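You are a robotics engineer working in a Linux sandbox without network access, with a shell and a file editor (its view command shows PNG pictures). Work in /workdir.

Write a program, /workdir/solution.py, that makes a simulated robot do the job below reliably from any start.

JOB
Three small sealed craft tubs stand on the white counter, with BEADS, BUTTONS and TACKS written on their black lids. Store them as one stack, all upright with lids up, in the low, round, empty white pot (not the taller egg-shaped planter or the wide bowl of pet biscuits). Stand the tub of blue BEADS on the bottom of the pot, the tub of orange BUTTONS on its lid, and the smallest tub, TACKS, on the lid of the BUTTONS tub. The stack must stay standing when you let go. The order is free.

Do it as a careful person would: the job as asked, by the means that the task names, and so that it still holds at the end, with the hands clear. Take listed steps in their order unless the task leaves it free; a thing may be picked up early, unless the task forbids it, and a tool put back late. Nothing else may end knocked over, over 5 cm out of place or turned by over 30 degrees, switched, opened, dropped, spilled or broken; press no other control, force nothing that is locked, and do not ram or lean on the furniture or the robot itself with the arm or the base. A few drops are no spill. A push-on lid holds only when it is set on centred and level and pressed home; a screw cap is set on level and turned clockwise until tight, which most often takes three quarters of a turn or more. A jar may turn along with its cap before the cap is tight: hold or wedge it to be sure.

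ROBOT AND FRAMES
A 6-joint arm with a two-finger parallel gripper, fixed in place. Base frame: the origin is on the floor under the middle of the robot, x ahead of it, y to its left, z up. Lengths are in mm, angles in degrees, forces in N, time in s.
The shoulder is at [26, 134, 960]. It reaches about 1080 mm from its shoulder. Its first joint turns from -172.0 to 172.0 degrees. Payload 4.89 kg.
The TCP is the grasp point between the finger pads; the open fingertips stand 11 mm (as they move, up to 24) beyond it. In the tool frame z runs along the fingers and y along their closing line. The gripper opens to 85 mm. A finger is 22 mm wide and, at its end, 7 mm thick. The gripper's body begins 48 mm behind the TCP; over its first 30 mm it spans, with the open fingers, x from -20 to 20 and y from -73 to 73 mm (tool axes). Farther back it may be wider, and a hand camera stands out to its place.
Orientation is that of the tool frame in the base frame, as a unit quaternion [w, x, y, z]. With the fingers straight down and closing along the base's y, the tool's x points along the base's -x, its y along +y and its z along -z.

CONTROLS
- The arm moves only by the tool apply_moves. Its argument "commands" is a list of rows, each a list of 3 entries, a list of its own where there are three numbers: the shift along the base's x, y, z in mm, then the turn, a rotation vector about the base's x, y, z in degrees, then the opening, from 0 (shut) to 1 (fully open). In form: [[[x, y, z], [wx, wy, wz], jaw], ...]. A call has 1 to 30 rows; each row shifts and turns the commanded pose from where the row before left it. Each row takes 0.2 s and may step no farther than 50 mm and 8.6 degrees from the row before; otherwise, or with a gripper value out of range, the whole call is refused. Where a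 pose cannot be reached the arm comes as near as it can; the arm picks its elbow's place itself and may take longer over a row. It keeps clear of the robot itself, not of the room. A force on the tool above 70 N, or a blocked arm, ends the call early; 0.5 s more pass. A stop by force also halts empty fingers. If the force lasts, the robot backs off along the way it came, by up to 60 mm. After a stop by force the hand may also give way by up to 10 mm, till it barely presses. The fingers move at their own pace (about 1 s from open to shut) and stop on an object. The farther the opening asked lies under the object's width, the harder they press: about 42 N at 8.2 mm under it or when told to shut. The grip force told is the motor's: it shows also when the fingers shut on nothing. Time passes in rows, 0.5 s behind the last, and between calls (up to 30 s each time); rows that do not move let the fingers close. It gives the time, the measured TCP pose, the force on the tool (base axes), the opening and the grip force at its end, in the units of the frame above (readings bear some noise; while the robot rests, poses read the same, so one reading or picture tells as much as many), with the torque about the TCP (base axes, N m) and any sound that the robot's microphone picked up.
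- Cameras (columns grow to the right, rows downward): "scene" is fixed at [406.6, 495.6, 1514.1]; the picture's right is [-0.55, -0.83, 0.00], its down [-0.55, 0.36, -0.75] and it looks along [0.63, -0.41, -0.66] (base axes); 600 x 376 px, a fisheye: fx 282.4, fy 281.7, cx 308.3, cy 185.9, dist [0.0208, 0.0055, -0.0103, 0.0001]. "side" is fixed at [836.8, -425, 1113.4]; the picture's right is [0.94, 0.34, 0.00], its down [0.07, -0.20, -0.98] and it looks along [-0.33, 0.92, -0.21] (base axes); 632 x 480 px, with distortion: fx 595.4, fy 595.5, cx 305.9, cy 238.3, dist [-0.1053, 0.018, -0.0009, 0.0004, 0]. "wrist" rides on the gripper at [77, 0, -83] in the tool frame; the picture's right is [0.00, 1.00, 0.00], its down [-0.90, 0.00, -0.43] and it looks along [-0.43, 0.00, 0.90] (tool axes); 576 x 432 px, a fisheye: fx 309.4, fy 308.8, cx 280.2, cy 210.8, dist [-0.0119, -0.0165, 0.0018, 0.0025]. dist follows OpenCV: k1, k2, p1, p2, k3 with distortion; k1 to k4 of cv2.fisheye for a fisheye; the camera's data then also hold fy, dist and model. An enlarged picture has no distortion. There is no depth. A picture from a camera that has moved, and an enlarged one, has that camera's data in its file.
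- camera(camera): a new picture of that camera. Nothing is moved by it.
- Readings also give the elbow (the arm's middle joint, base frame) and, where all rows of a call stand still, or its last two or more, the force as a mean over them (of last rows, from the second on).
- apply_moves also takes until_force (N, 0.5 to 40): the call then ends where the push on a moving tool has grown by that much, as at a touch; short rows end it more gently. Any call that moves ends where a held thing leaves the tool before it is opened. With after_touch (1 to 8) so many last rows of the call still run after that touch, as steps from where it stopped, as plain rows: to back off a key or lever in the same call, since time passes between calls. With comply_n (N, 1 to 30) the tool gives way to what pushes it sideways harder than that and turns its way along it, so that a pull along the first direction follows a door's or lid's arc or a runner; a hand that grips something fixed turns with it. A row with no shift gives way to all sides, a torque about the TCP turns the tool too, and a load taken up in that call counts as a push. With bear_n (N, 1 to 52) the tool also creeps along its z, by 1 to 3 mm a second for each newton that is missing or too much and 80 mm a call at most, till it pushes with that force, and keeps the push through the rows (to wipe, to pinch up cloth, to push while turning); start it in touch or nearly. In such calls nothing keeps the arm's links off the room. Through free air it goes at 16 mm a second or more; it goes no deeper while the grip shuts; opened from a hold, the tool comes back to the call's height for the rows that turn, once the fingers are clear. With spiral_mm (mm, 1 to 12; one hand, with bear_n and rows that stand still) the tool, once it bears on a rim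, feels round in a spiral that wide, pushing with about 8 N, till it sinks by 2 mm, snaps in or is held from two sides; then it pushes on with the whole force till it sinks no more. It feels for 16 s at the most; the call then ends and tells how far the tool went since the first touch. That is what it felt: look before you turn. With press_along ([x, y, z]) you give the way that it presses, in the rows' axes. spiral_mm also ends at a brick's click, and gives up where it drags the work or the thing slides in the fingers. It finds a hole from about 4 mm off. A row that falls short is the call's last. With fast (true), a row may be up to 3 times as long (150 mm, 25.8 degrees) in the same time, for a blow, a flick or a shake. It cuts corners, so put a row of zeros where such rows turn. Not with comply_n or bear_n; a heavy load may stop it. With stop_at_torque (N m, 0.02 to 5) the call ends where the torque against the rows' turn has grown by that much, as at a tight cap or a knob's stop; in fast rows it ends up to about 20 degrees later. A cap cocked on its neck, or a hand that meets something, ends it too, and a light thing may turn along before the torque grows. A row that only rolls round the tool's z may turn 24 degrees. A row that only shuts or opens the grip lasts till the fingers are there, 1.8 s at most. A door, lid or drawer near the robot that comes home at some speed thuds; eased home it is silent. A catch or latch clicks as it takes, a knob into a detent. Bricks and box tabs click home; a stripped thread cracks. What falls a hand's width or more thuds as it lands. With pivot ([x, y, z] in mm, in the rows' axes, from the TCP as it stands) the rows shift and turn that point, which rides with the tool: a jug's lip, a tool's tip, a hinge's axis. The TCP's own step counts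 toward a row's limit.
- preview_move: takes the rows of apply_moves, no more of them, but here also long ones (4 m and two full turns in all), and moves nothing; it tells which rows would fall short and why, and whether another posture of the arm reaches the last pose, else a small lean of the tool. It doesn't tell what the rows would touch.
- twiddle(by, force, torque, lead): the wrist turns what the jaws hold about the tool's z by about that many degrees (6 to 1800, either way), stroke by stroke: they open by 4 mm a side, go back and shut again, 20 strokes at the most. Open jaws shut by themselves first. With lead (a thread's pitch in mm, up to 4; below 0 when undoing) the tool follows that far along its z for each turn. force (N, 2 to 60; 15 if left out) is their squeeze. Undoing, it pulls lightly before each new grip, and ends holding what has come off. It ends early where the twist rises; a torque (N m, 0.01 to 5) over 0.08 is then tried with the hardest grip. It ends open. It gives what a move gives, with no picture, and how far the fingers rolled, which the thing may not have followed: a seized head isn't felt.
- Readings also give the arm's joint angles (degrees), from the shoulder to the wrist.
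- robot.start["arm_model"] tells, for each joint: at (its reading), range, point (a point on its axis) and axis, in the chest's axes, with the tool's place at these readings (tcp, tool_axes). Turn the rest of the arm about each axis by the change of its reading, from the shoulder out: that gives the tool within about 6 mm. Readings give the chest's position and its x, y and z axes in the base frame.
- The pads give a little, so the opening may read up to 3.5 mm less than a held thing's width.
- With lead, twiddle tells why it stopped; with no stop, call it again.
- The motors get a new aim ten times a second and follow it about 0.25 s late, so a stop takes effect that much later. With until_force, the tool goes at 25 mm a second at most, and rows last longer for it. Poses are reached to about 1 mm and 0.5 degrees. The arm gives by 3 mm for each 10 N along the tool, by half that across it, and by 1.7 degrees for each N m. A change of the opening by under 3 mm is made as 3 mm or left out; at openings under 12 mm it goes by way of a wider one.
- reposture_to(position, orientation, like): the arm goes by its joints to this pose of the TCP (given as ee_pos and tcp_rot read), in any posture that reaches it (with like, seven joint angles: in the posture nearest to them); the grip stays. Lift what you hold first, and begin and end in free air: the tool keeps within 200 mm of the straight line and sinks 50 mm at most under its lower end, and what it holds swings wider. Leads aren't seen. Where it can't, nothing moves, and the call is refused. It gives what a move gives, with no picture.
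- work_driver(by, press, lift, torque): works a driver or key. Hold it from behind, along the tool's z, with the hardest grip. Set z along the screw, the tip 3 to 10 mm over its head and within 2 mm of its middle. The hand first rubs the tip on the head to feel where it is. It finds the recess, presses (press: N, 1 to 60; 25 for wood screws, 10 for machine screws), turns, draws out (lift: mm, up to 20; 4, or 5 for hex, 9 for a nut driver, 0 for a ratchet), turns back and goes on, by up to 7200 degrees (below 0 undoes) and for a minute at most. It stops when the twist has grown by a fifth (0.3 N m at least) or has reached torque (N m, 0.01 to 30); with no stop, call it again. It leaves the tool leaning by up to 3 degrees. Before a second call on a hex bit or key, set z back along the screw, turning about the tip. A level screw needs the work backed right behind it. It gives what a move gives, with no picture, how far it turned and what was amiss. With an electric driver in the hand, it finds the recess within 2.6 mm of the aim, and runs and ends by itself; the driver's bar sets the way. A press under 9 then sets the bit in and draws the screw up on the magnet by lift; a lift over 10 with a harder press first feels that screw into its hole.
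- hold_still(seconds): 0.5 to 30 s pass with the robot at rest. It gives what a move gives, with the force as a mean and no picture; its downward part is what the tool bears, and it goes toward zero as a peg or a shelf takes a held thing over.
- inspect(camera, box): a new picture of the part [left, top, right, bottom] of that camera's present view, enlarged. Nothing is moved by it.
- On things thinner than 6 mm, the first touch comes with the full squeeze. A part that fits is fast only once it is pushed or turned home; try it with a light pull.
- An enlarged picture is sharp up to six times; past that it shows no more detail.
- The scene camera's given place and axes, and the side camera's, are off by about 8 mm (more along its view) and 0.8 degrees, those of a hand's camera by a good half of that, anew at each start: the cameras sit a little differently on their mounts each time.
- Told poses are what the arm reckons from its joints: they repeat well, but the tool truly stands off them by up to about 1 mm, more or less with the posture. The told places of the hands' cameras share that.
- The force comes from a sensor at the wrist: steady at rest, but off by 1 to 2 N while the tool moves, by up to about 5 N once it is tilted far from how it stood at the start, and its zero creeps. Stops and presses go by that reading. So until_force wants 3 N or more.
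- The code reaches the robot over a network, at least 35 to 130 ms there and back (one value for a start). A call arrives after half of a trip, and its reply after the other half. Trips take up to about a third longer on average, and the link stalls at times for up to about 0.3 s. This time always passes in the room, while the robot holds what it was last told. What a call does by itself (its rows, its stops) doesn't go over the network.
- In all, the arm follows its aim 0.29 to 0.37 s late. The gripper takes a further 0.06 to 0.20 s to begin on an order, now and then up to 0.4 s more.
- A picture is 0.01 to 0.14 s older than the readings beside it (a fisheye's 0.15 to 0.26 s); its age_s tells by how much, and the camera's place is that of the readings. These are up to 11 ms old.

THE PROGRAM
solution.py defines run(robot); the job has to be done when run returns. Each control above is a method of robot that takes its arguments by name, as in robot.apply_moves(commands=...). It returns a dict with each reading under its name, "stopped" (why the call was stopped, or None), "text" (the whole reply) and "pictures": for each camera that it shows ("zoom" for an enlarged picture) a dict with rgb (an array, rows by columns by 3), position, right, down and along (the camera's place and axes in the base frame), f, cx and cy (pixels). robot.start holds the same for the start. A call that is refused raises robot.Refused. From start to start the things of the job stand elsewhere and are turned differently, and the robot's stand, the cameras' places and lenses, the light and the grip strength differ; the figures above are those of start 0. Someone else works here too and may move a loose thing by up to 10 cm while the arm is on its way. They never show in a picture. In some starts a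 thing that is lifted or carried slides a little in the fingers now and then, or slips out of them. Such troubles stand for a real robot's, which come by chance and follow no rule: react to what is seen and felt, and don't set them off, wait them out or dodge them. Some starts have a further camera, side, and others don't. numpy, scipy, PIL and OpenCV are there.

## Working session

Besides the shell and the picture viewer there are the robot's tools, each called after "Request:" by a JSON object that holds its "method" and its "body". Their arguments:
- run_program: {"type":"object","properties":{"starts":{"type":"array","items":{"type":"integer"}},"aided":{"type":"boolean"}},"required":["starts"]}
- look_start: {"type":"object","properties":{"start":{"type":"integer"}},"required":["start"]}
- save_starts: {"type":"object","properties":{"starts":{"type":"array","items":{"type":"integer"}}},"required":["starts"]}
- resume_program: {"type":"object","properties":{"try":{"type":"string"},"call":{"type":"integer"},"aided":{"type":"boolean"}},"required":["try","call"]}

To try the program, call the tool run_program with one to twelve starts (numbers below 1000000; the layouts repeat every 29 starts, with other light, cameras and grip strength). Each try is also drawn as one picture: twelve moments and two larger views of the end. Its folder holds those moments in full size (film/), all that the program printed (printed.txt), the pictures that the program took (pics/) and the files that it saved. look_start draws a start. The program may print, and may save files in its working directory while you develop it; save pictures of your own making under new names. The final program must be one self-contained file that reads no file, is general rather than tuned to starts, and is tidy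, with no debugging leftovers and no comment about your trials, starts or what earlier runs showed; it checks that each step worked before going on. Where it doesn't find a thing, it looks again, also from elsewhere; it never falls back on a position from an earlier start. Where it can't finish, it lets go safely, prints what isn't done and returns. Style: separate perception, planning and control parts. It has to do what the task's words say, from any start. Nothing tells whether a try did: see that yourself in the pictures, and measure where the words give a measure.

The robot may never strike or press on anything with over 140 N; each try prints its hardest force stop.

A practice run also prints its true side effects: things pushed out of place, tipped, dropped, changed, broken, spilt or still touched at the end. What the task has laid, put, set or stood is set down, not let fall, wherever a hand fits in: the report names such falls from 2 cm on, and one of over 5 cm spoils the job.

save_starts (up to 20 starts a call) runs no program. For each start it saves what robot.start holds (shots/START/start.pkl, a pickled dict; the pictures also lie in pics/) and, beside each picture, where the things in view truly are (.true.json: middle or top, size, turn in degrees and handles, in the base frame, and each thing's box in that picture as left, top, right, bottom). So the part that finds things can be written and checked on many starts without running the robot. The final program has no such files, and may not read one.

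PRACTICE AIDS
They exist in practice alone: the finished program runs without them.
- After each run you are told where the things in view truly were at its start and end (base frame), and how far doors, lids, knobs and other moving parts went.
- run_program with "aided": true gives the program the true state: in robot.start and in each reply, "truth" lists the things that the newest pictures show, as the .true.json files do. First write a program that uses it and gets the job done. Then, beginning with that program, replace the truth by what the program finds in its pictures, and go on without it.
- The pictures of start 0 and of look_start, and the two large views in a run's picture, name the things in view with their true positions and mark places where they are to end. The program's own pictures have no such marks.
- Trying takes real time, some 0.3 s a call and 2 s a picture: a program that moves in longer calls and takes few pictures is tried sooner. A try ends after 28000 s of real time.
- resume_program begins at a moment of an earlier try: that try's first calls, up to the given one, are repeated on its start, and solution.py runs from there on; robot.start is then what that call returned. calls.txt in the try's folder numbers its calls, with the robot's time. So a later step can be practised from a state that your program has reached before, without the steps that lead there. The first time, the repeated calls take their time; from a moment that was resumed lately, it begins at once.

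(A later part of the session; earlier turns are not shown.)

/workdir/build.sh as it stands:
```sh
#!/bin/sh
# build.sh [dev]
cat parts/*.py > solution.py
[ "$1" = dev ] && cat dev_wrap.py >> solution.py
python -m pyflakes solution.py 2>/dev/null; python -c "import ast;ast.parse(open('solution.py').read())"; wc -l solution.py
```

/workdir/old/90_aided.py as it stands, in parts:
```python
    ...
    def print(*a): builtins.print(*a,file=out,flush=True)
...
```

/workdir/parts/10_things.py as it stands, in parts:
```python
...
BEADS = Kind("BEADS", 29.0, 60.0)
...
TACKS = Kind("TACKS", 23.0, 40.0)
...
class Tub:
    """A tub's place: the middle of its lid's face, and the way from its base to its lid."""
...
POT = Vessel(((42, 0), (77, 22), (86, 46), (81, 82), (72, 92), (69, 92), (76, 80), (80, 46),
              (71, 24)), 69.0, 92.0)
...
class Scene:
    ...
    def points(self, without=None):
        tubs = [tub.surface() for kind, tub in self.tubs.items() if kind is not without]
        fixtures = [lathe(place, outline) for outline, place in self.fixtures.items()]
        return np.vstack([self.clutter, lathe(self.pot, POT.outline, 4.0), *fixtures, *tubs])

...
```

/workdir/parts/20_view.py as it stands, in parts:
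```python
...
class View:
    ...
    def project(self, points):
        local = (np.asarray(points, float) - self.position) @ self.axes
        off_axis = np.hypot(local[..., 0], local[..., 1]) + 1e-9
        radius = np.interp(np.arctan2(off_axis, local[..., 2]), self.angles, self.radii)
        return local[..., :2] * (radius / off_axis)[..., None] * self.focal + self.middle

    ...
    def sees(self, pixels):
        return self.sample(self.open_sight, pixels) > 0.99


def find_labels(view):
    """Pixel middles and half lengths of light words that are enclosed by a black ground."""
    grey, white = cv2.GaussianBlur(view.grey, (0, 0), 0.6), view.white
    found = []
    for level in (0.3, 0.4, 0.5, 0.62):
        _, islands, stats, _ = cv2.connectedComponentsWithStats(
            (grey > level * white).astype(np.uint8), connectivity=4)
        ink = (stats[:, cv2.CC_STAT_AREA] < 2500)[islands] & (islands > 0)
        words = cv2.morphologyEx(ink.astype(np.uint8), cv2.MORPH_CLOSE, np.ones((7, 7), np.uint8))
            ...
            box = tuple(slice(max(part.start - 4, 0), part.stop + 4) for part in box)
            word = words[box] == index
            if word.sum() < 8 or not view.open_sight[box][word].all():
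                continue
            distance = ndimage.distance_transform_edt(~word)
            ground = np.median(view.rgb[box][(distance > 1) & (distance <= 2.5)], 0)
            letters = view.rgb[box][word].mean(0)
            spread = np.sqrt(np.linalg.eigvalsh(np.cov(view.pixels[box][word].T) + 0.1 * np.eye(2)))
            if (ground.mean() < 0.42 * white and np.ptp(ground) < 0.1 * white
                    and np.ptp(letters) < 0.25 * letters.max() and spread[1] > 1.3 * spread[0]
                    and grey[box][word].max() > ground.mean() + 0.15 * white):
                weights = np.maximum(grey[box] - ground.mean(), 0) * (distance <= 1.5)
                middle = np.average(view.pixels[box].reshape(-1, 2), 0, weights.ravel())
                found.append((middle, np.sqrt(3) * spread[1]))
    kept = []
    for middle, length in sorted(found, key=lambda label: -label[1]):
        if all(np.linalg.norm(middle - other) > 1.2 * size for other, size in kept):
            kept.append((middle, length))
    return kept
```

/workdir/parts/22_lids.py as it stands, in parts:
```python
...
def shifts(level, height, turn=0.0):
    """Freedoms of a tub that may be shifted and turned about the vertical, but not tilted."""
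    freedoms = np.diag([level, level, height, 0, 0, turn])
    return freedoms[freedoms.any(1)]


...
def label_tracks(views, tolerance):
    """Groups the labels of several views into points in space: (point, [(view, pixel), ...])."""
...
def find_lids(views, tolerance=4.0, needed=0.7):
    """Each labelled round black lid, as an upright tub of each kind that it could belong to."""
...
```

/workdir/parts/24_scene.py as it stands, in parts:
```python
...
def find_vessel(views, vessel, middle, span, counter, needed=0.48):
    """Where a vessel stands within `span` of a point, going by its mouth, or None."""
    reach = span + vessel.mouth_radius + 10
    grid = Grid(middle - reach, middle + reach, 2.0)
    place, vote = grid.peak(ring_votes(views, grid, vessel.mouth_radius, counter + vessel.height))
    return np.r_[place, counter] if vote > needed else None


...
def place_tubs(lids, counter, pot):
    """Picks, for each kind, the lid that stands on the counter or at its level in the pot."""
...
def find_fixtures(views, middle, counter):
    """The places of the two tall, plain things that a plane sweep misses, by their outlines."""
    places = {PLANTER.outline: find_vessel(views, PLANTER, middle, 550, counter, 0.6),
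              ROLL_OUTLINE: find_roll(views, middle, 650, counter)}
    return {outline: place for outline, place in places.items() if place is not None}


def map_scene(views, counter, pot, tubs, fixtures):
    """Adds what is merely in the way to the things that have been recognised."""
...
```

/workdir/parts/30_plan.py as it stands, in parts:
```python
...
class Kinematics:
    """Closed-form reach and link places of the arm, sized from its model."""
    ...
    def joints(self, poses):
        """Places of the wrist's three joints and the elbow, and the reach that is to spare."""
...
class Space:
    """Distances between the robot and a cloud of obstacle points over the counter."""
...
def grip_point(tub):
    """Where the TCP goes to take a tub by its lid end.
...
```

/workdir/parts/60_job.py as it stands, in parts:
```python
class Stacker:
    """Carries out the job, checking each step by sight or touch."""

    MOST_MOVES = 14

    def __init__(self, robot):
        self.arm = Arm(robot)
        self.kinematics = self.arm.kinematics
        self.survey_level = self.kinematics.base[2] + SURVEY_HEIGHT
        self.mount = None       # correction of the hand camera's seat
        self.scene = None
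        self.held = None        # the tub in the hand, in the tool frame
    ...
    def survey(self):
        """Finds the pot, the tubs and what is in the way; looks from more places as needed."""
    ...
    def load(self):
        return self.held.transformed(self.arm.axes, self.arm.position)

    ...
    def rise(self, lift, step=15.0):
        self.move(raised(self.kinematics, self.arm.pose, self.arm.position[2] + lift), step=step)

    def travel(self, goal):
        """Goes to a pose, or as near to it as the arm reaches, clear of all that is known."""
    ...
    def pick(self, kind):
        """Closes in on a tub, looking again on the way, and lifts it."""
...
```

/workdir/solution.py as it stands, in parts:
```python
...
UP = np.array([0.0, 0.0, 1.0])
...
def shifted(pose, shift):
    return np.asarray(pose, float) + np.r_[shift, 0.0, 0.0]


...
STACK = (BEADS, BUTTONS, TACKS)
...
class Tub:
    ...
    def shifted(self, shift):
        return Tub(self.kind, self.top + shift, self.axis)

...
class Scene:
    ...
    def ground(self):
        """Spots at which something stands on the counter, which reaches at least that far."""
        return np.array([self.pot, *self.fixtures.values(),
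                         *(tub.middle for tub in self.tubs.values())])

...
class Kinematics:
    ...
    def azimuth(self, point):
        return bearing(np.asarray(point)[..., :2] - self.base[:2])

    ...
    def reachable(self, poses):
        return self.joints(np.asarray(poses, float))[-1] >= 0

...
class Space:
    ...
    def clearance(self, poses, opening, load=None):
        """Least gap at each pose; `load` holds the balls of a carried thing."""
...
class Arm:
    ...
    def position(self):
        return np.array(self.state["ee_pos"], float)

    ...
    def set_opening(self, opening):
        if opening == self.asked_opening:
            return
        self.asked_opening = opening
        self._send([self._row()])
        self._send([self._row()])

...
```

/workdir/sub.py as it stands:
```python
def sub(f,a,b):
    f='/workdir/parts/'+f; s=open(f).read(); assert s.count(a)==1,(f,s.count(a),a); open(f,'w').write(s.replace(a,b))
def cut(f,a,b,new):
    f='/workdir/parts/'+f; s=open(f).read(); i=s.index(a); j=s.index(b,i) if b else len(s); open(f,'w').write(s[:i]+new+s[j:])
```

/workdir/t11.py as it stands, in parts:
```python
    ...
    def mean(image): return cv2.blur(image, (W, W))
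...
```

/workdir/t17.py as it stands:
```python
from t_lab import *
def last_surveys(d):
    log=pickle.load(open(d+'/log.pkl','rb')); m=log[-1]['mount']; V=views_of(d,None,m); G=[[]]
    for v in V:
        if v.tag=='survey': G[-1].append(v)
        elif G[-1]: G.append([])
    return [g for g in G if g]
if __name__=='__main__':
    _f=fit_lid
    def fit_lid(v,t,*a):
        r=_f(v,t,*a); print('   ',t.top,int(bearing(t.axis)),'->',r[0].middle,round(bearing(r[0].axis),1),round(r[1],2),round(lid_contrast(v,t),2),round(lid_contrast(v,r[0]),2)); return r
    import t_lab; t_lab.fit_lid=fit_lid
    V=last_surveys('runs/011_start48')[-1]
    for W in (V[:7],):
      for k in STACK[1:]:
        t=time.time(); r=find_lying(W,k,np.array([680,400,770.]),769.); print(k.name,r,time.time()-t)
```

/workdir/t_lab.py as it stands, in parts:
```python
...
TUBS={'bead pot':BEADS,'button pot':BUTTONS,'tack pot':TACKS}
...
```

```bash
cd /workdir && cat > t18.py <<'E'
import glob,re,pickle,sys,numpy as np
np.set_printoptions(precision=0,suppress=True)
H={'bead pot':60,'button pot':50,'tack pot':40}
tot={}
for d in sorted(sum((glob.glob('runs/'+g+'*') for g in sys.argv[1:]),[])):
    L=open(d+'/detail.txt').read().split('\n'); out=[]; cur=None
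    for l in L:
        m=re.search(r' pick \((\w+)',l)
        if m: cur=m.group(1)[:3].lower(); out.append([cur])
        m=re.search(r'look\d+ \[(.*?)\] w (\S+) F',l)
        if m and cur and float(m.group(2))<60 and not(cur=='tac' and float(m.group(2))>50):
            p=np.array(m.group(1).split(),float); t=re.search(cur+r'\[(.*?)\](t\d+)?',l)
            if t and float(m.group(2))>10:
                c=np.array(t.group(1).split(),float); h={'bea':30,'but':25,'tac':20}[cur]
                if not t.group(2): out[-1].append(int(round(p[2]-c[2]-h)))
        if '!! store' in l and 'slipped' in l: out[-1].append('X')
    print(d[5:],' | '.join(' '.join(map(str,o)) for o in out))
E
python t18.py 008 009 01
```

```text
008_start0 bea 3 3 3 | but -5 -6 -6 -6 | tac -5 -6 -5 -6
008_start22 bea | bea 5 | but -5 -5 -5 | tac -5 -5 -4 -5
008_start3 bea 4 X | bea 3 3 3 3 | but -6 X | but -6 -5 -5 -6 | tac -5 -5 -5 -5
009_start30 bea 2 3 3 3 | but -7 -6 -7 -7 | tac -7 -1 -1 -1
009_start33 bea 3 3 3 3 | but -6 -6 -6 | tac -6 -6 | tac -5 -6 -6
009_start35 bea 3 4 3 3 | but -6 -6 -7 -6 | tac -5 -6 -6
009_start36 bea 3 3 3 | but -5 -6 -6 -6 | tac -5 -6 -6
009_start38 bea 4 X | bea 4 6 6 6 6 7 | bea 4 X | bea 4 4 4 4 4 | bea 4 3 4 4 10 | bea 4 8 | but -4 -5 -5 -5 | tac -4 -4 -4
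009_start39 bea 3 X | bea | but -6 -5 -5 -5 -6 -5 -5 -5 -6 | but -5 -5 -5 -5 | tac -6 -6
009_start40 bea 4 X | bea 4 4 4 4 | but | but -5 -6 -6 | tac -6 -7 -6 -6
009_start41 bea 3 2 3 2 | but -6 -6 -7 -6 | tac -7 -8 -7 -7
009_start42 bea 2 2 3 2 | but | but -7 -7 -6 -7 | tac -7 -7 -6 -6
009_start47 bea | bea | bea | bea | bea | bea | bea | bea | bea | bea | bea | bea | bea | bea
009_start50 bea 2 2 2 | but | but -6 -6 -6 -6 | tac -6 X | tac -7 -7 -7
009_start55 bea 4 5 | but -5 -4 -5 | tac -4 -4 -5 -4
010_start31 bea 3 2 2 3 | but -6 -7 | tac -8 -7 -7 -7
010_start33 bea | bea 3 3 3 3 | but -6 -6 -6 | tac -7 -7 -6 -6
010_start34 bea 3 3 3 3 | but | but -6 -6 -6 | tac -6 -6 -6 -6
010_start37 bea 2 2 2 2 | but -7 -7 -6 -7 | tac -7 -8 -7
010_start38 bea X | bea 3 6 7 6 | but -6 -6 -6 -6 | tac -5 -5 -4 -5
010_start39 bea 2 2 | bea X | bea 2 2 3 2 | but -6 | tac -7 -7 -7 -7
010_start43 bea | bea X | bea | bea | bea | bea | bea | bea | bea | bea | bea | bea | bea | bea
010_start44 bea 2 4 4 | but -7 X | but -6 -6 -6 -6 | tac -6 -6 -6 -6
010_start45 bea 4 4 3 4 | but -6 -5 -6 -6 | tac -6 -5 -5 -5
010_start47 bea | bea X | bea 4 4 4 5 | but -4 -4 | tac -4 -4
011_start43 bea 3 4 X | bea 3 3 8 7 | but -5 -5 -6 | tac
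011_start46 bea 2 2 2 | bea 3 2 3 | but -7 -7 -7 -7 | tac -6 -6 -6 -6
011_start48 bea 1 3 2 2 | but -6 X | but -7 X
011_start49 bea | bea 3 3 3 3 | but -6 -6 -6 -6 | tac -6 -6 -6 -6
011_start52 bea 3 3 3 3 | but -6 -6 -6 -6 | tac -5 -6 -5
011_start53 bea 4 3 3 3 | but
011_start54 bea | bea X | bea 3 3 | but -6 -6 -6 -6 | tac -6 -4 -4
011_start56 bea 4 3 4 | but -5 -5 | tac -5 -6
011_start57 bea 2 2 | bea 2 2 3 | but -6 -6 -7 -6 | tac X | tac -6 -6
012_start48 but -6 -6 | but -7 X | but -7 X | but | but X | but X | but -7 -6 | but -6 -5 -6 -6 | tac -7 -7 -7 -7
```

```bash
cd /workdir && cat > t19.py <<'E'
from t17 import *
G=last_surveys('runs/012_start48'); V=G[2][:7]
p=np.array([442.2,468,834.5])
for v in V:
    uv=v.project(p); L=find_labels(v); print(v.i,uv,v.sees(uv),round(v.white),[ (np.round(l[0]-uv,1),round(l[1],1)) for l in L if np.linalg.norm(l[0]-uv)<15])
print(fit_lid(V,Tub(BEADS,p),shifts(2,0)))
print([(t[0],len(t[1])) for t in label_tracks(V,4)])
print(' '.join(str(v.i) for v in V))
E
python t19.py
```

```text
31 [341.5 238.2] True 254 [(array([-0.1,  0.5]), np.float64(9.2))]
32 [371.8 276.6] False 235 []
33 [390.1 216.9] True 250 [(array([-0.4,  0.3]), np.float64(12.7))]
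34 [388.   60.6] True 248 []
35 [338.8  67.6] True 255 [(array([0.8, 7.5]), np.float64(19.1))]
36 [188.4  41.9] True 237 []
37 [187.1  71.4] True 251 [(array([5.6, 1.4]), np.float64(20.9))]
(Tub(kind=Kind(name='BEADS', radius=29.0, height=60.0), top=array([442.1, 468.2, 834.5]), axis=array([0., 0., 1.])), 0.9427207637231504)
[(array([902.7, 412.5, 808.3]), 6), (array([555.2, 757.7, 815.6]), 3)]
31 32 33 34 35 36 37
```

```bash
cd /workdir && cat >> t19.py <<'E'
ims=[]
for v in V:
    u,w=v.project(p).astype(int); im=np.pad(v.rgb,((50,50),(50,50),(0,0)))[w:w+100,u:u+100]; ims.append(cv2.resize(im.astype(np.uint8),None,fx=2,fy=2,interpolation=0)[:,:,::-1])
rows=[np.hstack(ims)]
for lv in (.3,.4,.5): rows.append(np.where(rows[0].mean(2,keepdims=True)>lv*250,255,0).repeat(3,2).astype(np.uint8))
cv2.imwrite('pics/m.png',np.vstack(rows))
E
python t19.py >/dev/null
```

```text
(no output)
```

View /workdir/pics/m.png

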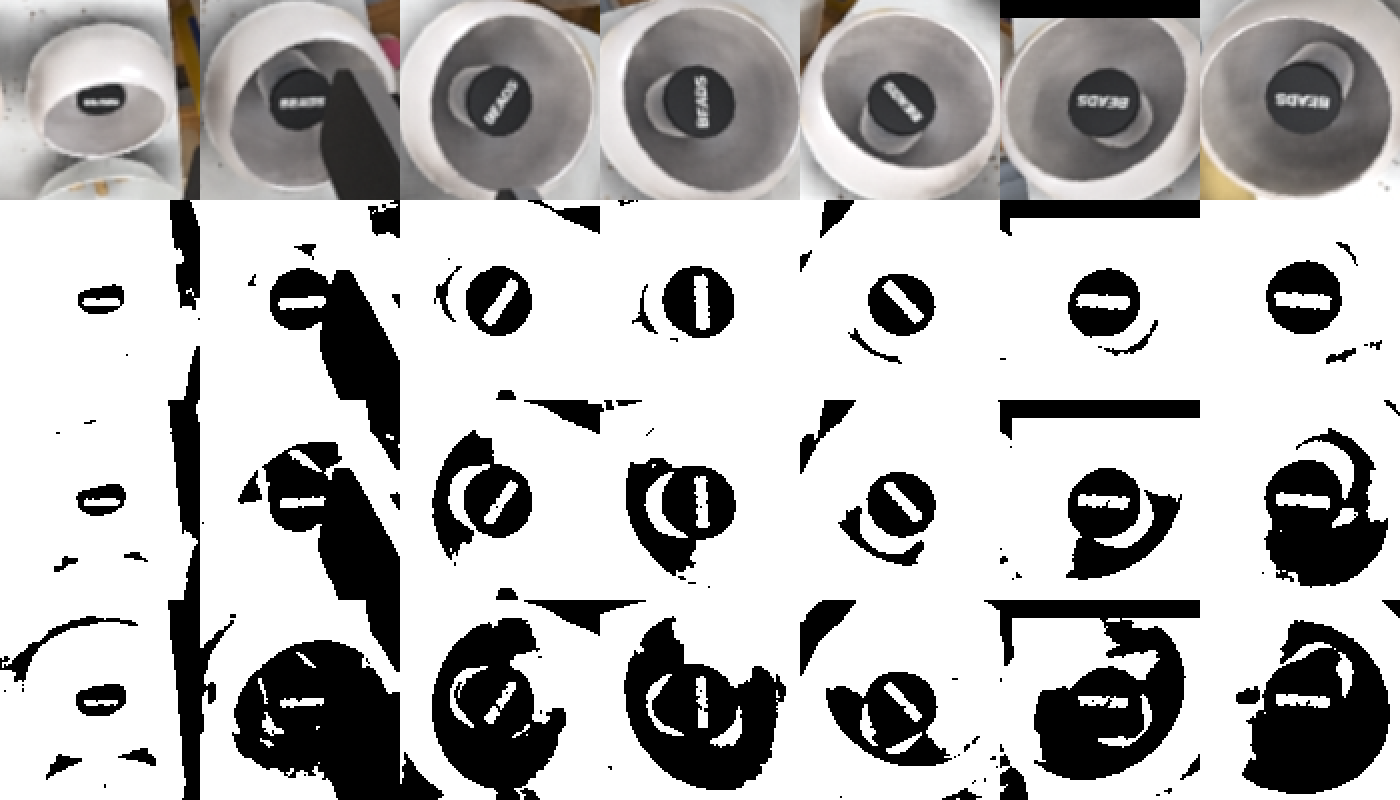

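```bash
cd /workdir && cat > t20.py <<'E'
import t_lab
from t17 import *
src=open('parts/20_view.py').read(); src=src[src.index('def find_labels'):]
F={}
for fill in (0,0.6,0.75,0.85):
    g=dict(vars(t_lab)); exec(src.replace("and grey[box][word].max()",f"and word.sum() > {fill}*12*spread.prod() and grey[box][word].max()"),g); F[fill]=g['find_labels']
R={f:np.zeros(5,int) for f in F}
for d in sorted(glob.glob('runs/01[012]_*')):
    for V in last_surveys(d)[:3]:
        V=V[-7:]; T=V[-1].T
        for v in V[::2]:
            for f,fn in F.items():
                L=fn(v); used=0
                for n,k in TUBS.items():
                    if n not in T or T[n]['tilt']: continue
                    p=np.array(T[n]['centre'])+[0,0,k.height/2]; uv=v.project(p)
                    if not v.sees(uv): continue
                    ok=any(np.linalg.norm(l[0]-uv)<3 for l in L); used+=ok
                    R[f][2*(T[n]['centre'][2]-k.height/2>772)+(not ok)]+=1
                R[f][4]+=len(L)-used
print(R)
E
time python t20.py
```

```text
{0: array([362,  17,  25,  14, 457]), 0.6: array([362,  17,  34,   5, 428]), 0.75: array([362,  17,  35,   4, 387]), 0.85: array([357,  22,  35,   4, 312])}
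real	0m49.733s
user	0m47.964s
sys	0m3.905s
```

```bash
cd /workdir && python - <<'E'
from sub import *
sub('20_view.py','''            if (ground.mean() < 0.42 * white and np.ptp(ground) < 0.1 * white
                    and np.ptp(letters) < 0.25 * letters.max() and spread[1] > 1.3 * spread[0]
''','''            bar_like = spread[1] > 1.3 * spread[0] and word.sum() > 9 * spread.prod()
            if (bar_like and ground.mean() < 0.42 * white and np.ptp(ground) < 0.1 * white
                    and np.ptp(letters) < 0.25 * letters.max()
''')
sub('60_job.py','MOST_MOVES = 14','MOST_MOVES = 30')
E
cat > dev_topple.py <<'E'


_srun = Stacker.run
def _topple_run(s):
    rng = np.random.default_rng(int(abs(s.arm.position.sum()) * 100))
    s.survey()
    for kind in [STACK[k] for k in rng.permutation(3)[:1]]:
        try:
            s.pick(kind)
            space = s.space(kind); base = s.arm.pose; az = s.kinematics.azimuth(base)
            C = np.array([[base[0], base[1], s.scene.counter + kind.height + 32, az + t, base[4] + d] for t in range(-150, 151, 10) for d in (-60, 60)])
            C = C[s.kinematics.reachable(C) & s.kinematics.reachable(shifted(C, 60 * UP)) & (space.clearance(C, 85) > 20) & (np.abs(C[:, 4]) < 70)]
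            g = C[rng.integers(len(C))]
            s.travel(g); s.held = None; s.arm.set_opening(85); s.rise(80)
        except Exception as e: print('drill', e)
    _srun(s)
Stacker.run = _topple_run
E
./build.sh && cat dev_topple.py dev_wrap.py >> solution.py
```

```text
1314 solution.py
```

Request:
{"method": "run_program", "body": {"starts": [0,1,2,4,7,10,13,14], "aided": true}}

```text
start 0: the program ran to its end; ended at 304 s after 209 calls; force stops 0; side effects: none; picture: runs/013_start0/film.png
truly, at the start (base frame, mm): bead pot middle [801.0, 503.0, 800.0], turned -114.0 degrees; glazed pot top [456.0, 436.0, 775.0], turned -145.0 degrees; button pot middle [626.0, 360.0, 795.0], turned 142.0 degrees; tack pot middle [747.0, 232.0, 790.0], turned 172.0 degrees; glazed pot middle [456.0, 436.0, 816.0], turned -145.0 degrees; key fob middle [686.0, 156.0, 776.0], turned -65.0 degrees; yellow basket middle [453.0, 269.0, 657.0], turned -57.0 degrees; litter bin lid middle [455.0, 279.0, 615.0], turned to -0.0 degrees (shut 0.0, open 80.0)
truly, at the end (base frame, mm): bead pot middle [457.0, 435.0, 805.0], turned -100.0 degrees; button pot middle [457.0, 435.0, 860.0], turned 138.0 degrees; tack pot middle [457.0, 434.0, 905.0], turned -160.0 degrees; glazed pot middle [456.0, 436.0, 816.0], turned -145.0 degrees; round planter middle [619.0, 548.0, 845.0], turned -45.0 degrees; pet biscuit middle [301.0, 661.0, 780.0], turned -45.0 degrees; speckled bowl middle [276.0, 686.0, 809.0], turned -45.0 degrees; pet biscuit middle [250.0, 661.0, 780.0], turned -135.0 degrees; pet biscuit middle [276.0, 686.0, 780.0], turned -45.0 degrees; pet biscuit middle [301.0, 711.0, 780.0], turned 45.0 degrees; cookie middle [512.0, 805.0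, 839.0], turned -45.0 degrees; cookie middle [572.0, 795.0, 839.0], turned 55.0 degrees
truly, parts that move: litter bin lid turns from 0 (shut) to 80 (open) degrees: -0 at the start, -0 to -0 on the way, -0 at the end; cookie box lid turns from 0 (shut) to 110 (open) degrees: -0 at the start, -0 to -0 on the way, -0 at the end; remote down button slides from 0 (shut) to 3 (open) mm: -0 at the start, -0 to -0 on the way, -0 at the end
BEADS, BUTTONS and TACKS stand as one stack in the pot.

start 1: the program ran to its end; ended at 324 s after 216 calls; force stops 0; side effects: none; picture: runs/013_start1/film.png
truly, at the start (base frame, mm): bead pot middle [844.0, 231.0, 800.0], turned -67.0 degrees; glazed pot top [548.0, 435.0, 775.0], turned -45.0 degrees; button pot middle [788.0, 367.0, 795.0], turned -48.0 degrees; tack pot middle [899.0, 442.0, 790.0], turned 172.0 degrees; key fob middle [792.0, 121.0, 776.0], turned -65.0 degrees; glazed pot middle [548.0, 435.0, 816.0], turned -45.0 degrees
truly, at the end (base frame, mm): bead pot middle [549.0, 434.0, 805.0], turned -25.0 degrees; button pot middle [548.0, 433.0, 860.0], turned -66.0 degrees; tack pot middle [548.0, 432.0, 905.0], turned -174.0 degrees; glazed pot middle [548.0, 435.0, 816.0], turned -45.0 degrees; round planter middle [725.0, 513.0, 845.0], turned -45.0 degrees; pet biscuit middle [407.0, 625.0, 780.0], turned -45.0 degrees; speckled bowl middle [382.0, 651.0, 809.0], turned -45.0 degrees; pet biscuit middle [356.0, 625.0, 780.0], turned -135.0 degrees; pet biscuit middle [382.0, 651.0, 780.0], turned -45.0 degrees; pet biscuit middle [407.0, 676.0, 780.0], turned 45.0 degrees; cookie middle [617.0, 770.0, 839.0], turned -45.0 degrees; cookie middle [678.0, 760.0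, 839.0], turned 55.0 degrees; pet biscuit middle [356.0, 676.0, 780.0], turned 135.0 degrees; cookie box lid middle [682.0, 787.0, 877.0], turned to -0.0 degrees (shut 0.0, open 110.0); cookie middle [738.0, 751.0, 839.0], turned 155.0 degrees
truly, parts that move: litter bin lid turns from 0 (shut) to 80 (open) degrees: -0 at the start, -0 to -0 on the way, -0 at the end; cookie box lid turns from 0 (shut) to 110 (open) degrees: -0 at the start, -0 to -0 on the way, -0 at the end
drill BEADS slipped out of the fingers
Trying again: BEADS slipped out of the fingers.
BEADS, BUTTONS and TACKS stand as one stack in the pot.

start 2: the program ran to its end; ended at 266 s after 179 calls; force stops 0; side effects: none; picture: runs/013_start2/film.png
truly, at the start (base frame, mm): bead pot middle [767.0, 329.0, 800.0], turned -160.0 degrees; glazed pot top [519.0, 361.0, 775.0], turned -60.0 degrees; button pot middle [677.0, 214.0, 795.0], turned 14.0 degrees; tack pot middle [993.0, 105.0, 790.0], turned -27.0 degrees; key fob middle [757.0, 85.0, 776.0], turned -65.0 degrees; bag of glass beads middle [884.0, 14.0, 820.0], turned -25.0 degrees
truly, at the end (base frame, mm): bead pot middle [520.0, 360.0, 805.0], turned 139.0 degrees; glazed pot top [519.0, 361.0, 775.0], turned -59.0 degrees; button pot middle [520.0, 359.0, 860.0], turned 34.0 degrees; tack pot middle [519.0, 359.0, 905.0], turned 4.0 degrees; glazed pot middle [519.0, 361.0, 816.0], turned -59.0 degrees; round planter middle [689.0, 477.0, 845.0], turned -45.0 degrees; pet biscuit middle [372.0, 590.0, 780.0], turned -45.0 degrees; speckled bowl middle [346.0, 615.0, 809.0], turned -45.0 degrees; pet biscuit middle [321.0, 590.0, 780.0], turned -135.0 degrees; pet biscuit middle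 [346.0, 615.0, 780.0], turned -45.0 degrees; pet biscuit middle [372.0, 641.0, 780.0], turned 45.0 degrees
truly, parts that move: cookie box lid turns from 0 (shut) to 110 (open) degrees: -0 at the start, -0 to -0 on the way, -0 at the end; litter bin lid turns from 0 (shut) to 80 (open) degrees: -0 at the start, -0 to -0 on the way, -0 at the end; litter bin clasp turns from 0 (shut) to 80 (open) degrees: -0 at the start, -0 to -0 on the way, -0 at the end
BEADS, BUTTONS and TACKS stand as one stack in the pot.

start 4: the program ran to its end; ended at 250 s after 172 calls; force stops 0; side effects: none; picture: runs/013_start4/film.png
truly, at the start (base frame, mm): bead pot middle [654.0, 395.0, 800.0], turned 23.0 degrees; glazed pot top [513.0, 470.0, 775.0], turned -45.0 degrees; button pot middle [692.0, 220.0, 795.0], turned -50.0 degrees; tack pot middle [943.0, 445.0, 790.0], turned 110.0 degrees; glazed pot middle [513.0, 470.0, 816.0], turned -45.0 degrees; round planter middle [689.0, 548.0, 845.0], turned -45.0 degrees; pet biscuit middle [372.0, 661.0, 780.0], turned -45.0 degrees; speckled bowl middle [346.0, 686.0, 809.0], turned -45.0 degrees; pet biscuit middle [321.0, 661.0, 780.0], turned -135.0 degrees; pet biscuit middle [346.0, 686.0, 780.0], turned -45.0 degrees; yellow basket middle [523.0, 269.0, 657.0], turned -57.0 degrees; pet biscuit middle [372.0, 711.0, 780.0], turned 45.0 degrees; pet biscuit middle [321.0, 711.0, 780.0], turned 135.0 degrees
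truly, at the end (base frame, mm): bead pot middle [514.0, 469.0, 805.0], turned -30.0 degrees; button pot middle [514.0, 469.0, 860.0], turned -68.0 degrees; tack pot middle [514.0, 469.0, 905.0], turned 132.0 degrees; glazed pot middle [513.0, 470.0, 816.0], turned -45.0 degrees; round planter middle [689.0, 548.0, 845.0], turned -45.0 degrees; pet biscuit middle [372.0, 661.0, 780.0], turned -45.0 degrees; speckled bowl middle [346.0, 686.0, 809.0], turned -45.0 degrees; pet biscuit middle [321.0, 661.0, 780.0], turned -135.0 degrees; pet biscuit middle [346.0, 686.0, 780.0], turned -45.0 degrees; pet biscuit middle [372.0, 711.0, 780.0], turned 45.0 degrees; cookie middle [582.0, 805.0, 839.0], turned -45.0 degrees; cookie middle [642.0, 795.0, 839.0], turned 55.0 degrees; cookie box lid middle [647.0, 822.0, 877.0], turned to -0.0 degrees (shut 0.0, open 110.0); pet biscuit middle [321.0, 711.0, 780.0], turned 135.0 degrees; cookie middle [703.0, 786.0, 839.0], turned 155.0 degrees; cookie box middle [647.0, 824.0, 849.0], turned -9.0 degrees
truly, parts that move: cookie box lid turns from 0 (shut) to 110 (open) degrees: -0 at the start, -0 to -0 on the way, -0 at the end; remote down button slides from 0 (shut) to 3 (open) mm: -0 at the start, -0 to -0 on the way, -0 at the end; litter bin lid turns from 0 (shut) to 80 (open) degrees: -0 at the start, -0 to -0 on the way, -0 at the end; litter bin clasp turns from 0 (shut) to 80 (open) degrees: -0 at the start, -0 to -0 on the way, -0 at the end
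drill TACKS is not where it was
BEADS, BUTTONS and TACKS stand as one stack in the pot.

start 7: the program ran to its end; ended at 367 s after 241 calls; force stops 0; side effects: none; picture: runs/013_start7/film.png
truly, at the start (base frame, mm): bead pot middle [733.0, 449.0, 800.0], turned 12.0 degrees; glazed pot top [448.0, 441.0, 775.0], turned 46.0 degrees; button pot middle [658.0, 256.0, 795.0], turned 71.0 degrees; tack pot middle [860.0, 382.0, 790.0], turned -16.0 degrees; glazed pot middle [448.0, 441.0, 816.0], turned 46.0 degrees; round planter middle [619.0, 548.0, 845.0], turned -45.0 degrees; yellow basket middle [453.0, 269.0, 657.0], turned -57.0 degrees; pet biscuit middle [301.0, 661.0, 780.0], turned -45.0 degrees; key fob middle [686.0, 156.0, 776.0], turned -65.0 degrees
truly, at the end (base frame, mm): bead pot middle [450.0, 441.0, 805.0], turned 55.0 degrees; button pot middle [450.0, 440.0, 860.0], turned 66.0 degrees; tack pot middle [449.0, 440.0, 905.0], turned 13.0 degrees; glazed pot middle [448.0, 441.0, 816.0], turned 46.0 degrees; round planter middle [619.0, 548.0, 845.0], turned -45.0 degrees; pet biscuit middle [301.0, 661.0, 780.0], turned -45.0 degrees; speckled bowl middle [276.0, 686.0, 809.0], turned -45.0 degrees; pet biscuit middle [250.0, 661.0, 780.0], turned -135.0 degrees; pet biscuit middle [276.0, 686.0, 780.0], turned -45.0 degrees; pet biscuit middle [301.0, 711.0, 780.0], turned 45.0 degrees; cookie middle [512.0, 805.0, 839.0], turned -45.0 degrees; cookie middle [572.0, 795.0, 839.0], turned 55.0 degrees
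truly, parts that move: cookie box lid turns from 0 (shut) to 110 (open) degrees: -0 at the start, -0 to -0 on the way, -0 at the end; litter bin lid turns from 0 (shut) to 80 (open) degrees: -0 at the start, -0 to -0 on the way, -0 at the end; cookie box lid turns from 0 (shut) to 110 (open) degrees: -0 at the start, -0 to -0 on the way, -0 at the end; cookie box lid turns from 0 (shut) to 110 (open) degrees: -0 at the start, -0 to -0 on the way, -0 at the end
Trying again: TACKS is not where it was.
BEADS, BUTTONS and TACKS stand as one stack in the pot.

start 10: the program ran to its end; ended at 1086 s after 756 calls; force stops 0; side effects: none; picture: runs/013_start10/film.png
truly, at the start (base frame, mm): bead pot middle [949.0, 444.0, 800.0], turned -126.0 degrees; glazed pot top [548.0, 435.0, 775.0], turned -45.0 degrees; button pot middle [687.0, 363.0, 795.0], turned -92.0 degrees; tack pot middle [1032.0, 98.0, 790.0], turned -100.0 degrees; glazed pot middle [548.0, 435.0, 816.0], turned -45.0 degrees; speckled bowl middle [382.0, 651.0, 809.0], turned -45.0 degrees; pet biscuit middle [407.0, 625.0, 780.0], turned -45.0 degrees; pet biscuit middle [356.0, 625.0, 780.0], turned -135.0 degrees
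truly, at the end (base frame, mm): bead pot middle [548.0, 434.0, 805.0], turned 92.0 degrees; glazed pot top [548.0, 435.0, 775.0], turned -45.0 degrees; button pot middle [548.0, 434.0, 860.0], turned -161.0 degrees; tack pot middle [1121.0, 105.0, 790.0], turned -91.0 degrees; bag of glass beads middle [919.0, 49.0, 820.0], turned -25.0 degrees; key fob middle [792.0, 120.0, 776.0], turned -65.0 degrees
truly, parts that move: cookie box lid turns from 0 (shut) to 110 (open) degrees: -0 at the start, -0 to -0 on the way, -0 at the end; remote down button slides from 0 (shut) to 3 (open) mm: -0 at the start, -0 to -0 on the way, -0 at the end; remote up button slides from 0 (shut) to 3 (open) mm: -0 at the start, -0 to -0 on the way, -0 at the end; litter bin lid turns from 0 (shut) to 80 (open) degrees: -0 at the start, -0 to -0 on the way, -0 at the end
Trying again: TACKS is not where it was.
Trying again: there is no room to take TACKS.
Trying again: there is no room to take TACKS.
Trying again: there is no room to take TACKS.
Trying again: there is no room to take TACKS.
Trying again: there is no room to take TACKS.
Trying again: there is no room to take TACKS.
Trying again: there is no room to take TACKS.
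Trying again: there is no room to take TACKS.
Trying again: there is no room to take TACKS.
Trying again: there is no room to take TACKS.
Trying again: there is no room to take TACKS.
Trying again: there is no room to take TACKS.
Trying again: there is no room to take TACKS.
Trying again: there is no room to take TACKS.
Trying again: there is no room to take TACKS.
Trying again: there is no room to take TACKS.
Trying again: there is no room to take TACKS.
Trying again: there is no room to take TACKS.
Trying again: there is no room to take TACKS.
Trying again: there is no room to take TACKS.
Trying again: there is no room to take TACKS.
Trying again: there is no room to take TACKS.
Trying again: there is no room to take TACKS.
Trying again: there is no room to take TACKS.
Trying again: there is no room to take TACKS.
Trying again: there is no room to take TACKS.
Not done, or not confirmed: stacking TACKS in the pot (too many attempts failed).

start 13: the program ran to its end; ended at 266 s after 179 calls; force stops 0; side effects: none; picture: runs/013_start13/film.png
truly, at the start (base frame, mm): bead pot middle [737.0, 360.0, 800.0], turned -18.0 degrees; glazed pot top [512.0, 470.0, 775.0], turned -45.0 degrees; button pot middle [684.0, 285.0, 795.0], turned -21.0 degrees; tack pot middle [830.0, 460.0, 790.0], turned -134.0 degrees
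truly, at the end (base frame, mm): bead pot middle [514.0, 469.0, 805.0], turned 19.0 degrees; glazed pot top [512.0, 470.0, 775.0], turned -45.0 degrees; button pot middle [513.0, 468.0, 860.0], turned 1.0 degrees; tack pot middle [513.0, 468.0, 905.0], turned -109.0 degrees; glazed pot middle [512.0, 470.0, 816.0], turned -45.0 degrees; round planter middle [689.0, 548.0, 845.0], turned -45.0 degrees; pet biscuit middle [372.0, 661.0, 780.0], turned -45.0 degrees; speckled bowl middle [346.0, 686.0, 809.0], turned -45.0 degrees; pet biscuit middle [321.0, 661.0, 780.0], turned -135.0 degrees; pet biscuit middle [346.0, 686.0, 780.0], turned -45.0 degrees; pet biscuit middle [372.0, 711.0, 780.0], turned 45.0 degrees; cookie middle [582.0, 805.0, 839.0], turned -45.0 degrees; cookie middle [642.0, 795.0, 839.0], turned 55.0 degrees; cookie box lid middle [646.0, 823.0, 877.0], turned to -0.0 degrees (shut 0.0, open 110.0); pet biscuit middle [321.0, 711.0, 780.0], turned 135.0 degrees; cookie middle [702.0, 786.0, 839.0], turned 155.0 degrees
truly, parts that move: cookie box lid turns from 0 (shut) to 110 (open) degrees: -0 at the start, -0 to -0 on the way, -0 at the end; litter bin lid turns from 0 (shut) to 80 (open) degrees: -0 at the start, -0 to -0 on the way, -0 at the end; cookie box lid turns from 0 (shut) to 110 (open) degrees: -0 at the start, -0 to -0 on the way, -0 at the end; cookie box lid turns from 0 (shut) to 110 (open) degrees: -0 at the start, -0 to -0 on the way, -0 at the end; cookie box lid turns from 0 (shut) to 110 (open) degrees: -0 at the start, -0 to -0 on the way, -0 at the end; litter bin clasp turns from 0 (shut) to 80 (open) degrees: -0 at the start, -0 to -0 on the way, -0 at the end
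BEADS, BUTTONS and TACKS stand as one stack in the pot.

start 14: the program ran to its end; ended at 339 s after 239 calls; force stops 0; side effects: none; picture: runs/013_start14/film.png
truly, at the start (base frame, mm): bead pot middle [906.0, 504.0, 800.0], turned -148.0 degrees; glazed pot top [548.0, 435.0, 775.0], turned -45.0 degrees; button pot middle [730.0, 226.0, 795.0], turned 76.0 degrees; tack pot middle [957.0, 410.0, 790.0], turned 27.0 degrees; key fob middle [792.0, 120.0, 776.0], turned -65.0 degrees; bag of glass beads middle [919.0, 49.0, 820.0], turned -25.0 degrees
truly, at the end (base frame, mm): bead pot middle [549.0, 433.0, 805.0], turned -146.0 degrees; glazed pot top [548.0, 435.0, 775.0], turned -45.0 degrees; button pot middle [549.0, 433.0, 860.0], turned 136.0 degrees; tack pot middle [547.0, 432.0, 905.0], turned 43.0 degrees; glazed pot middle [548.0, 435.0, 816.0], turned -45.0 degrees; round planter middle [725.0, 513.0, 845.0], turned -45.0 degrees; pet biscuit middle [407.0, 625.0, 780.0], turned -45.0 degrees; speckled bowl middle [382.0, 651.0, 809.0], turned -45.0 degrees; pet biscuit middle [356.0, 625.0, 780.0], turned -135.0 degrees; pet biscuit middle [382.0, 651.0, 780.0], turned -45.0 degrees; pet biscuit middle [407.0, 676.0, 780.0], turned 45.0 degrees; cookie middle [618.0, 769.0, 839.0], turned -45.0 degrees; cookie middle [678.0, 760.0, 839.0], turned 55.0 degrees; pet biscuit middle [357.0, 676.0, 780.0], turned 135.0 degrees; cookie box lid middle [682.0, 787.0, 877.0], turned to -0.0 degrees (shut 0.0, open 110.0); cookie middle [738.0, 750.0, 839.0], turned 155.0 degrees
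truly, parts that move: cookie box lid turns from 0 (shut) to 110 (open) degrees: -0 at the start, -0 to -0 on the way, -0 at the end; litter bin lid turns from 0 (shut) to 80 (open) degrees: -0 at the start, -0 to -0 on the way, -0 at the end; litter bin clasp turns from 0 (shut) to 80 (open) degrees: -0 at the start, -0 to -0 on the way, -0 at the end; remote down button slides from 0 (shut) to 3 (open) mm: -0 at the start, -0 to -0 on the way, -0 at the end; remote up button slides from 0 (shut) to 3 (open) mm: -0 at the start, -0 to -0 on the way, -0 at the end
BEADS, BUTTONS and TACKS stand as one stack in the pot.
```

```bash
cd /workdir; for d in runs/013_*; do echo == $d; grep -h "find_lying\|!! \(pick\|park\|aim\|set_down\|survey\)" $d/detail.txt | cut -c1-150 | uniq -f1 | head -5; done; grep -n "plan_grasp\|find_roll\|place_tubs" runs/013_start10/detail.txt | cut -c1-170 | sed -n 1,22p
```

```text
== runs/013_start0
 115.1    find_lying -> BUT[624.1 318.3 796. ]ax[-0.28, -0.96, 0.0]
== runs/013_start1
 137.3 !! pick Trouble('BEADS slipped out of the fingers') [882.2 257.4 861.9  17.6  -0. ] 0.0
== runs/013_start10
 273.2 !! pick Trouble('TACKS is not where it was') [1030.1   96.5  837.9   -4.3   14.9] 66.3
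 308.4 !! pick Trouble('there is no room to take TACKS') [ 650.   458.5 1199.8  -65.2   21.9] 85.3
 338.7 !! pick Trouble('there is no room to take TACKS') [ 798.    28.7 1199.7  104.2   21.8] 85.3
 369.8 !! pick Trouble('there is no room to take TACKS') [ 664.7  441.9 1200.2  -65.7   22.1] 85.3
 401.5 !! pick Trouble('there is no room to take TACKS') [ 797.4   28.2 1200.2  104.4   21.8] 85.3
== runs/013_start13
== runs/013_start14
 112.2    find_lying -> BUT[689.9 218.  797.1]ax[-0.99, -0.12, 0.0]
== runs/013_start2
== runs/013_start4
  67.4 !! pick Trouble('TACKS is not where it was') [942.9 445.1 839.3  26.5  20.9] 66.4
== runs/013_start7
 117.1    find_lying -> BUT[642.8 297.6 796.6]ax[0.05, 1.0, 0.0]
 279.4 !! pick Trouble('TACKS is not where it was') [859.6 381.  839.6  25.7   0.1] 66.4
7:  46.6    place_tubs -> (BUT[685.8 361.8 819.3], BEA[947.1 442.5 829.8], TAC[1029.7   96.9  810. ])
9:  46.6    find_roll -> [1123.4  260.7  769.7]
11:  46.6    plan_grasp -> ([947.1 442.5 832.8  16.5  21. ], 78.00, 28.47)
21: 117.0    place_tubs -> (BUT[686.1 361.6 819.1], TAC[1031.2   96.5  809.1], BEA[983.8 501.8 829. ])
23: 117.0    find_roll -> [1123.8  260.7  769.7]
26: 117.0    plan_grasp -> ([983.8 501.8 832.   28.5  39. ], 78.00, 24.17)
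47: 166.4    plan_grasp -> ([867.4 376.1 832.5  25.    0. ], 78.00, 49.14)
69: 213.7    plan_grasp -> ([686.1 361.6 813.1 110.    6. ], 78.00, 14.61)
92: 260.6    plan_grasp -> ([1031.2   96.5  803.1   -4.3   15. ], 66.00, 23.56)
102: 308.4    place_tubs -> (BEA[547.4 432.6 834.7], BUT[547.4 432.6 884.7], TAC[1118.9  104.3  810. ])
104: 308.4    find_roll -> [1122.9  260.5  769.7]
107: 308.4    plan_grasp -> ([1118.9  104.3  804.    15.6   48. ], 56.00, -13.80)
113: 338.7    place_tubs -> (BEA[547.9 432.3 834.7], BUT[547.9 432.3 884.7], TAC[1119.2  104.2  810.2])
115: 338.7    find_roll -> [1123.4  260.3  769.7]
118: 338.7    plan_grasp -> ([1119.2  104.2  804.2   10.6   48. ], 56.00, -14.73)
124: 369.8    place_tubs -> (BEA[547.7 432.5 834.7], BUT[547.7 432.5 884.7], TAC[1118.9  104.5  810.3])
126: 369.8    find_roll -> [1123.8  260.3  769.7]
129: 369.8    plan_grasp -> ([1118.9  104.5  804.3   25.6   57. ], 56.00, -15.75)
135: 401.5    place_tubs -> (BEA[547.9 432.4 834.7], BUT[547.9 432.4 884.7], TAC[1118.3  104.2  811.2])
137: 401.5    find_roll -> [1123.1  260.   769.7]
140: 401.5    plan_grasp -> ([1118.3  104.2  805.2   15.6   48. ], 56.00, -16.85)
146: 433.6    place_tubs -> (BEA[547.7 432.5 834.7], BUT[547.7 432.5 884.7], TAC[1119.6  104.4  809.4])
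```

View /workdir/runs/013_start10/film.png

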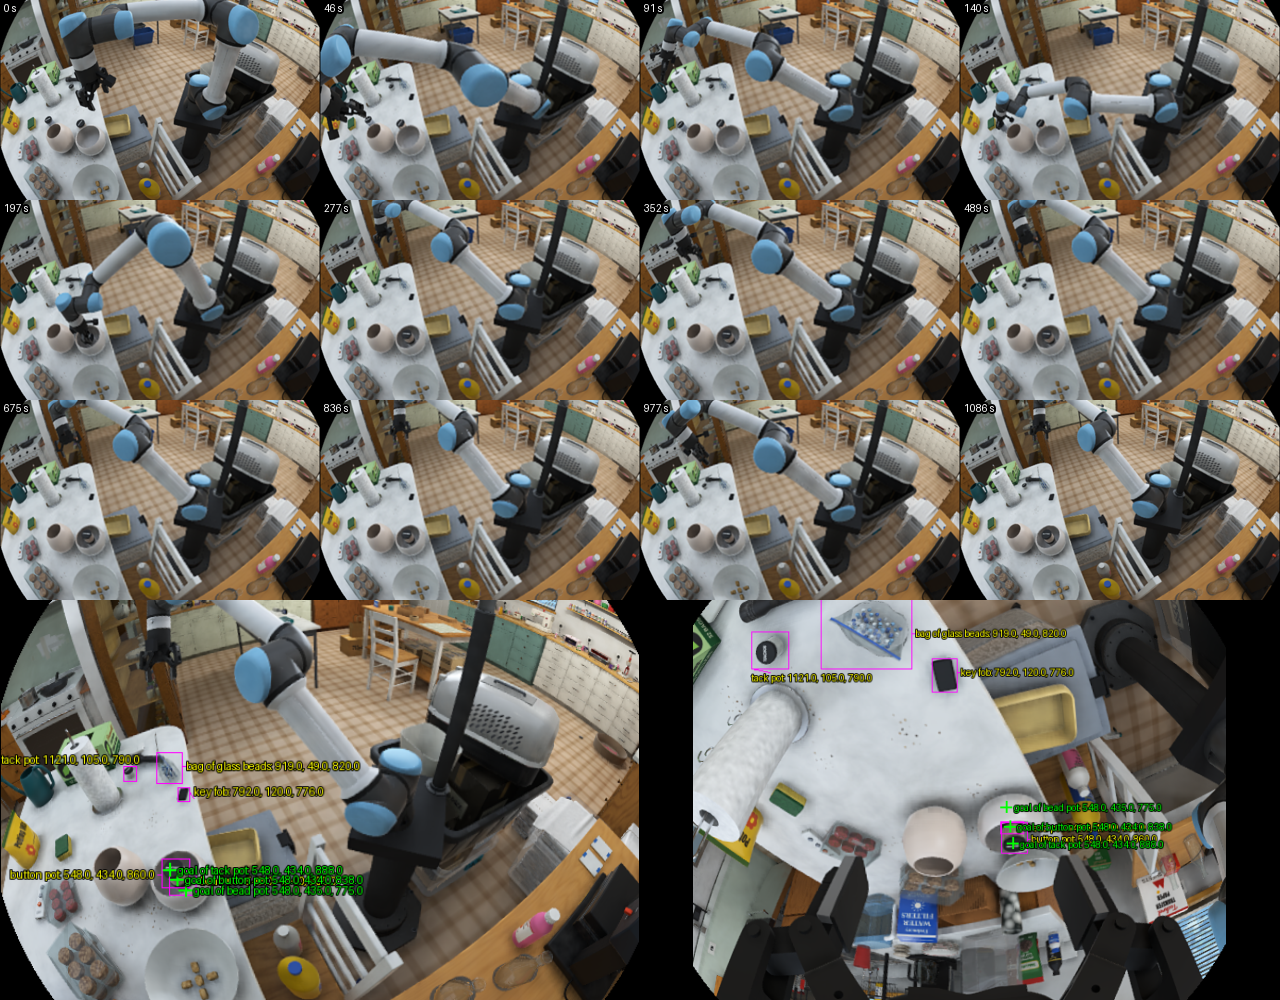

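```bash
cd /workdir && cat > t21.py <<'E'
from t17 import *
import t_lab
st=pickle.load(open('shots/10/start.pkl','rb')); K=Kinematics(st)
def scene_of(d,g=-1):
    V=last_surveys(d)[g][-7:]; lids=find_lids(V); c=769.7
    f=np.mean([t.top for t in lids],0); pot=find_vessel(V,POT,f,550,c); tubs=place_tubs(lids,c,pot)
    return map_scene(V,c,pot,tubs,find_fixtures(V,f,c))
if __name__=='__main__':
    print(st['arm_model']['range'],st['arm_model']['at'],st['joint angles']); print(K.__dict__)
    S=scene_of('runs/013_start10',2); pickle.dump((S.counter,S.pot,S.fixtures,S.clutter,{k.name:t.top for k,t in S.tubs.items()}),open('s10.pkl','wb'))
    sp=Space(K,S.points(TACKS),S.counter); tub=S.tubs[TACKS]; p=grip_point(tub); az=K.azimuth(p)
    for turn in (0,15,30,45,-15,-30,150,165,180,-165,-150):
        row=[]
        for t in range(36,73,4):
            pose=np.r_[p,az+turn,t if abs(turn)<90 else -t]
            third,second,first,_,sp_=K.joints(pose); spare=K.upper_arm+K.forearm-5-np.linalg.norm(first-K.base)
            row.append(f"{spare:4.0f}/{sp.clearance(pose,56)[0]:3.0f}")
        print(turn,' '.join(row))
E
python t21.py
```

```text
[[-170.0, 170.0], [-95.0, 112.0], [0.0, 0.0], [2.0, 164.0], [-66.0, 273.0], [-170.0, 170.0], [-175.0, 175.0]] [33.92, -1.13, 0.0, 90.66, 89.53, 90.01, 33.93] [33.9, -1.1, 0.0, 90.7, 89.5, 90.0, 33.9]
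{'base': array([ 60.1,  -0.1, 960. ]), 'upper_arm': np.float64(424.9837874492755), 'forearm': np.float64(392.05072362349813), 'offset': np.float64(134.03659), 'tool_length': np.float64(242.00272), 'wrist_link': np.float64(100.00662320020575)}
0  -19/  5  -10/  6   -3/ -3    2/-18    6/-31    9/-40    9/-40    8/-43    5/-63    1/-88
15  -22/ 10  -14/  6   -7/  0   -1/-15    3/-27    5/-27    5/-29    3/-37   -0/-63   -6/-88
30  -34/ 17  -26/ 10  -20/  3  -15/ -3  -12/ -6  -10/ -9  -11/-14  -14/-37  -18/-63  -25/-88
45  -54/ 22  -47/ 13  -41/  5  -37/ -4  -34/-13  -33/-17  -34/-18  -37/-37  -42/-63  -50/-88
-15  -25/-18  -17/-20  -10/-21   -5/-22   -2/-33    0/-48    0/-46   -1/-45   -4/-63   -9/-88
-30  -39/-34  -32/-40  -26/-45  -22/-48  -20/-46  -19/-47  -20/-48  -23/-48  -28/-63  -34/-88
150  -39/-34  -32/-40  -26/-45  -22/-48  -20/-46  -19/-47  -20/-48  -23/-48  -28/-47  -34/-47
165  -25/-18  -17/-20  -10/-21   -5/-22   -2/-33    0/-48    0/-46   -1/-45   -4/-45   -9/-45
180  -19/  5  -10/  6   -3/ -3    2/-18    6/-31    9/-40    9/-40    8/-43    5/-44    1/-44
-165  -22/ 27  -14/ 17   -7/  0   -1/-15    3/-27    5/-27    5/-29    3/-31   -0/-34   -6/-47
-150  -34/ 40  -26/ 27  -20/ 15  -15/  6  -12/  2  -10/ -2  -11/-14  -14/-20  -18/-20  -25/-22
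```

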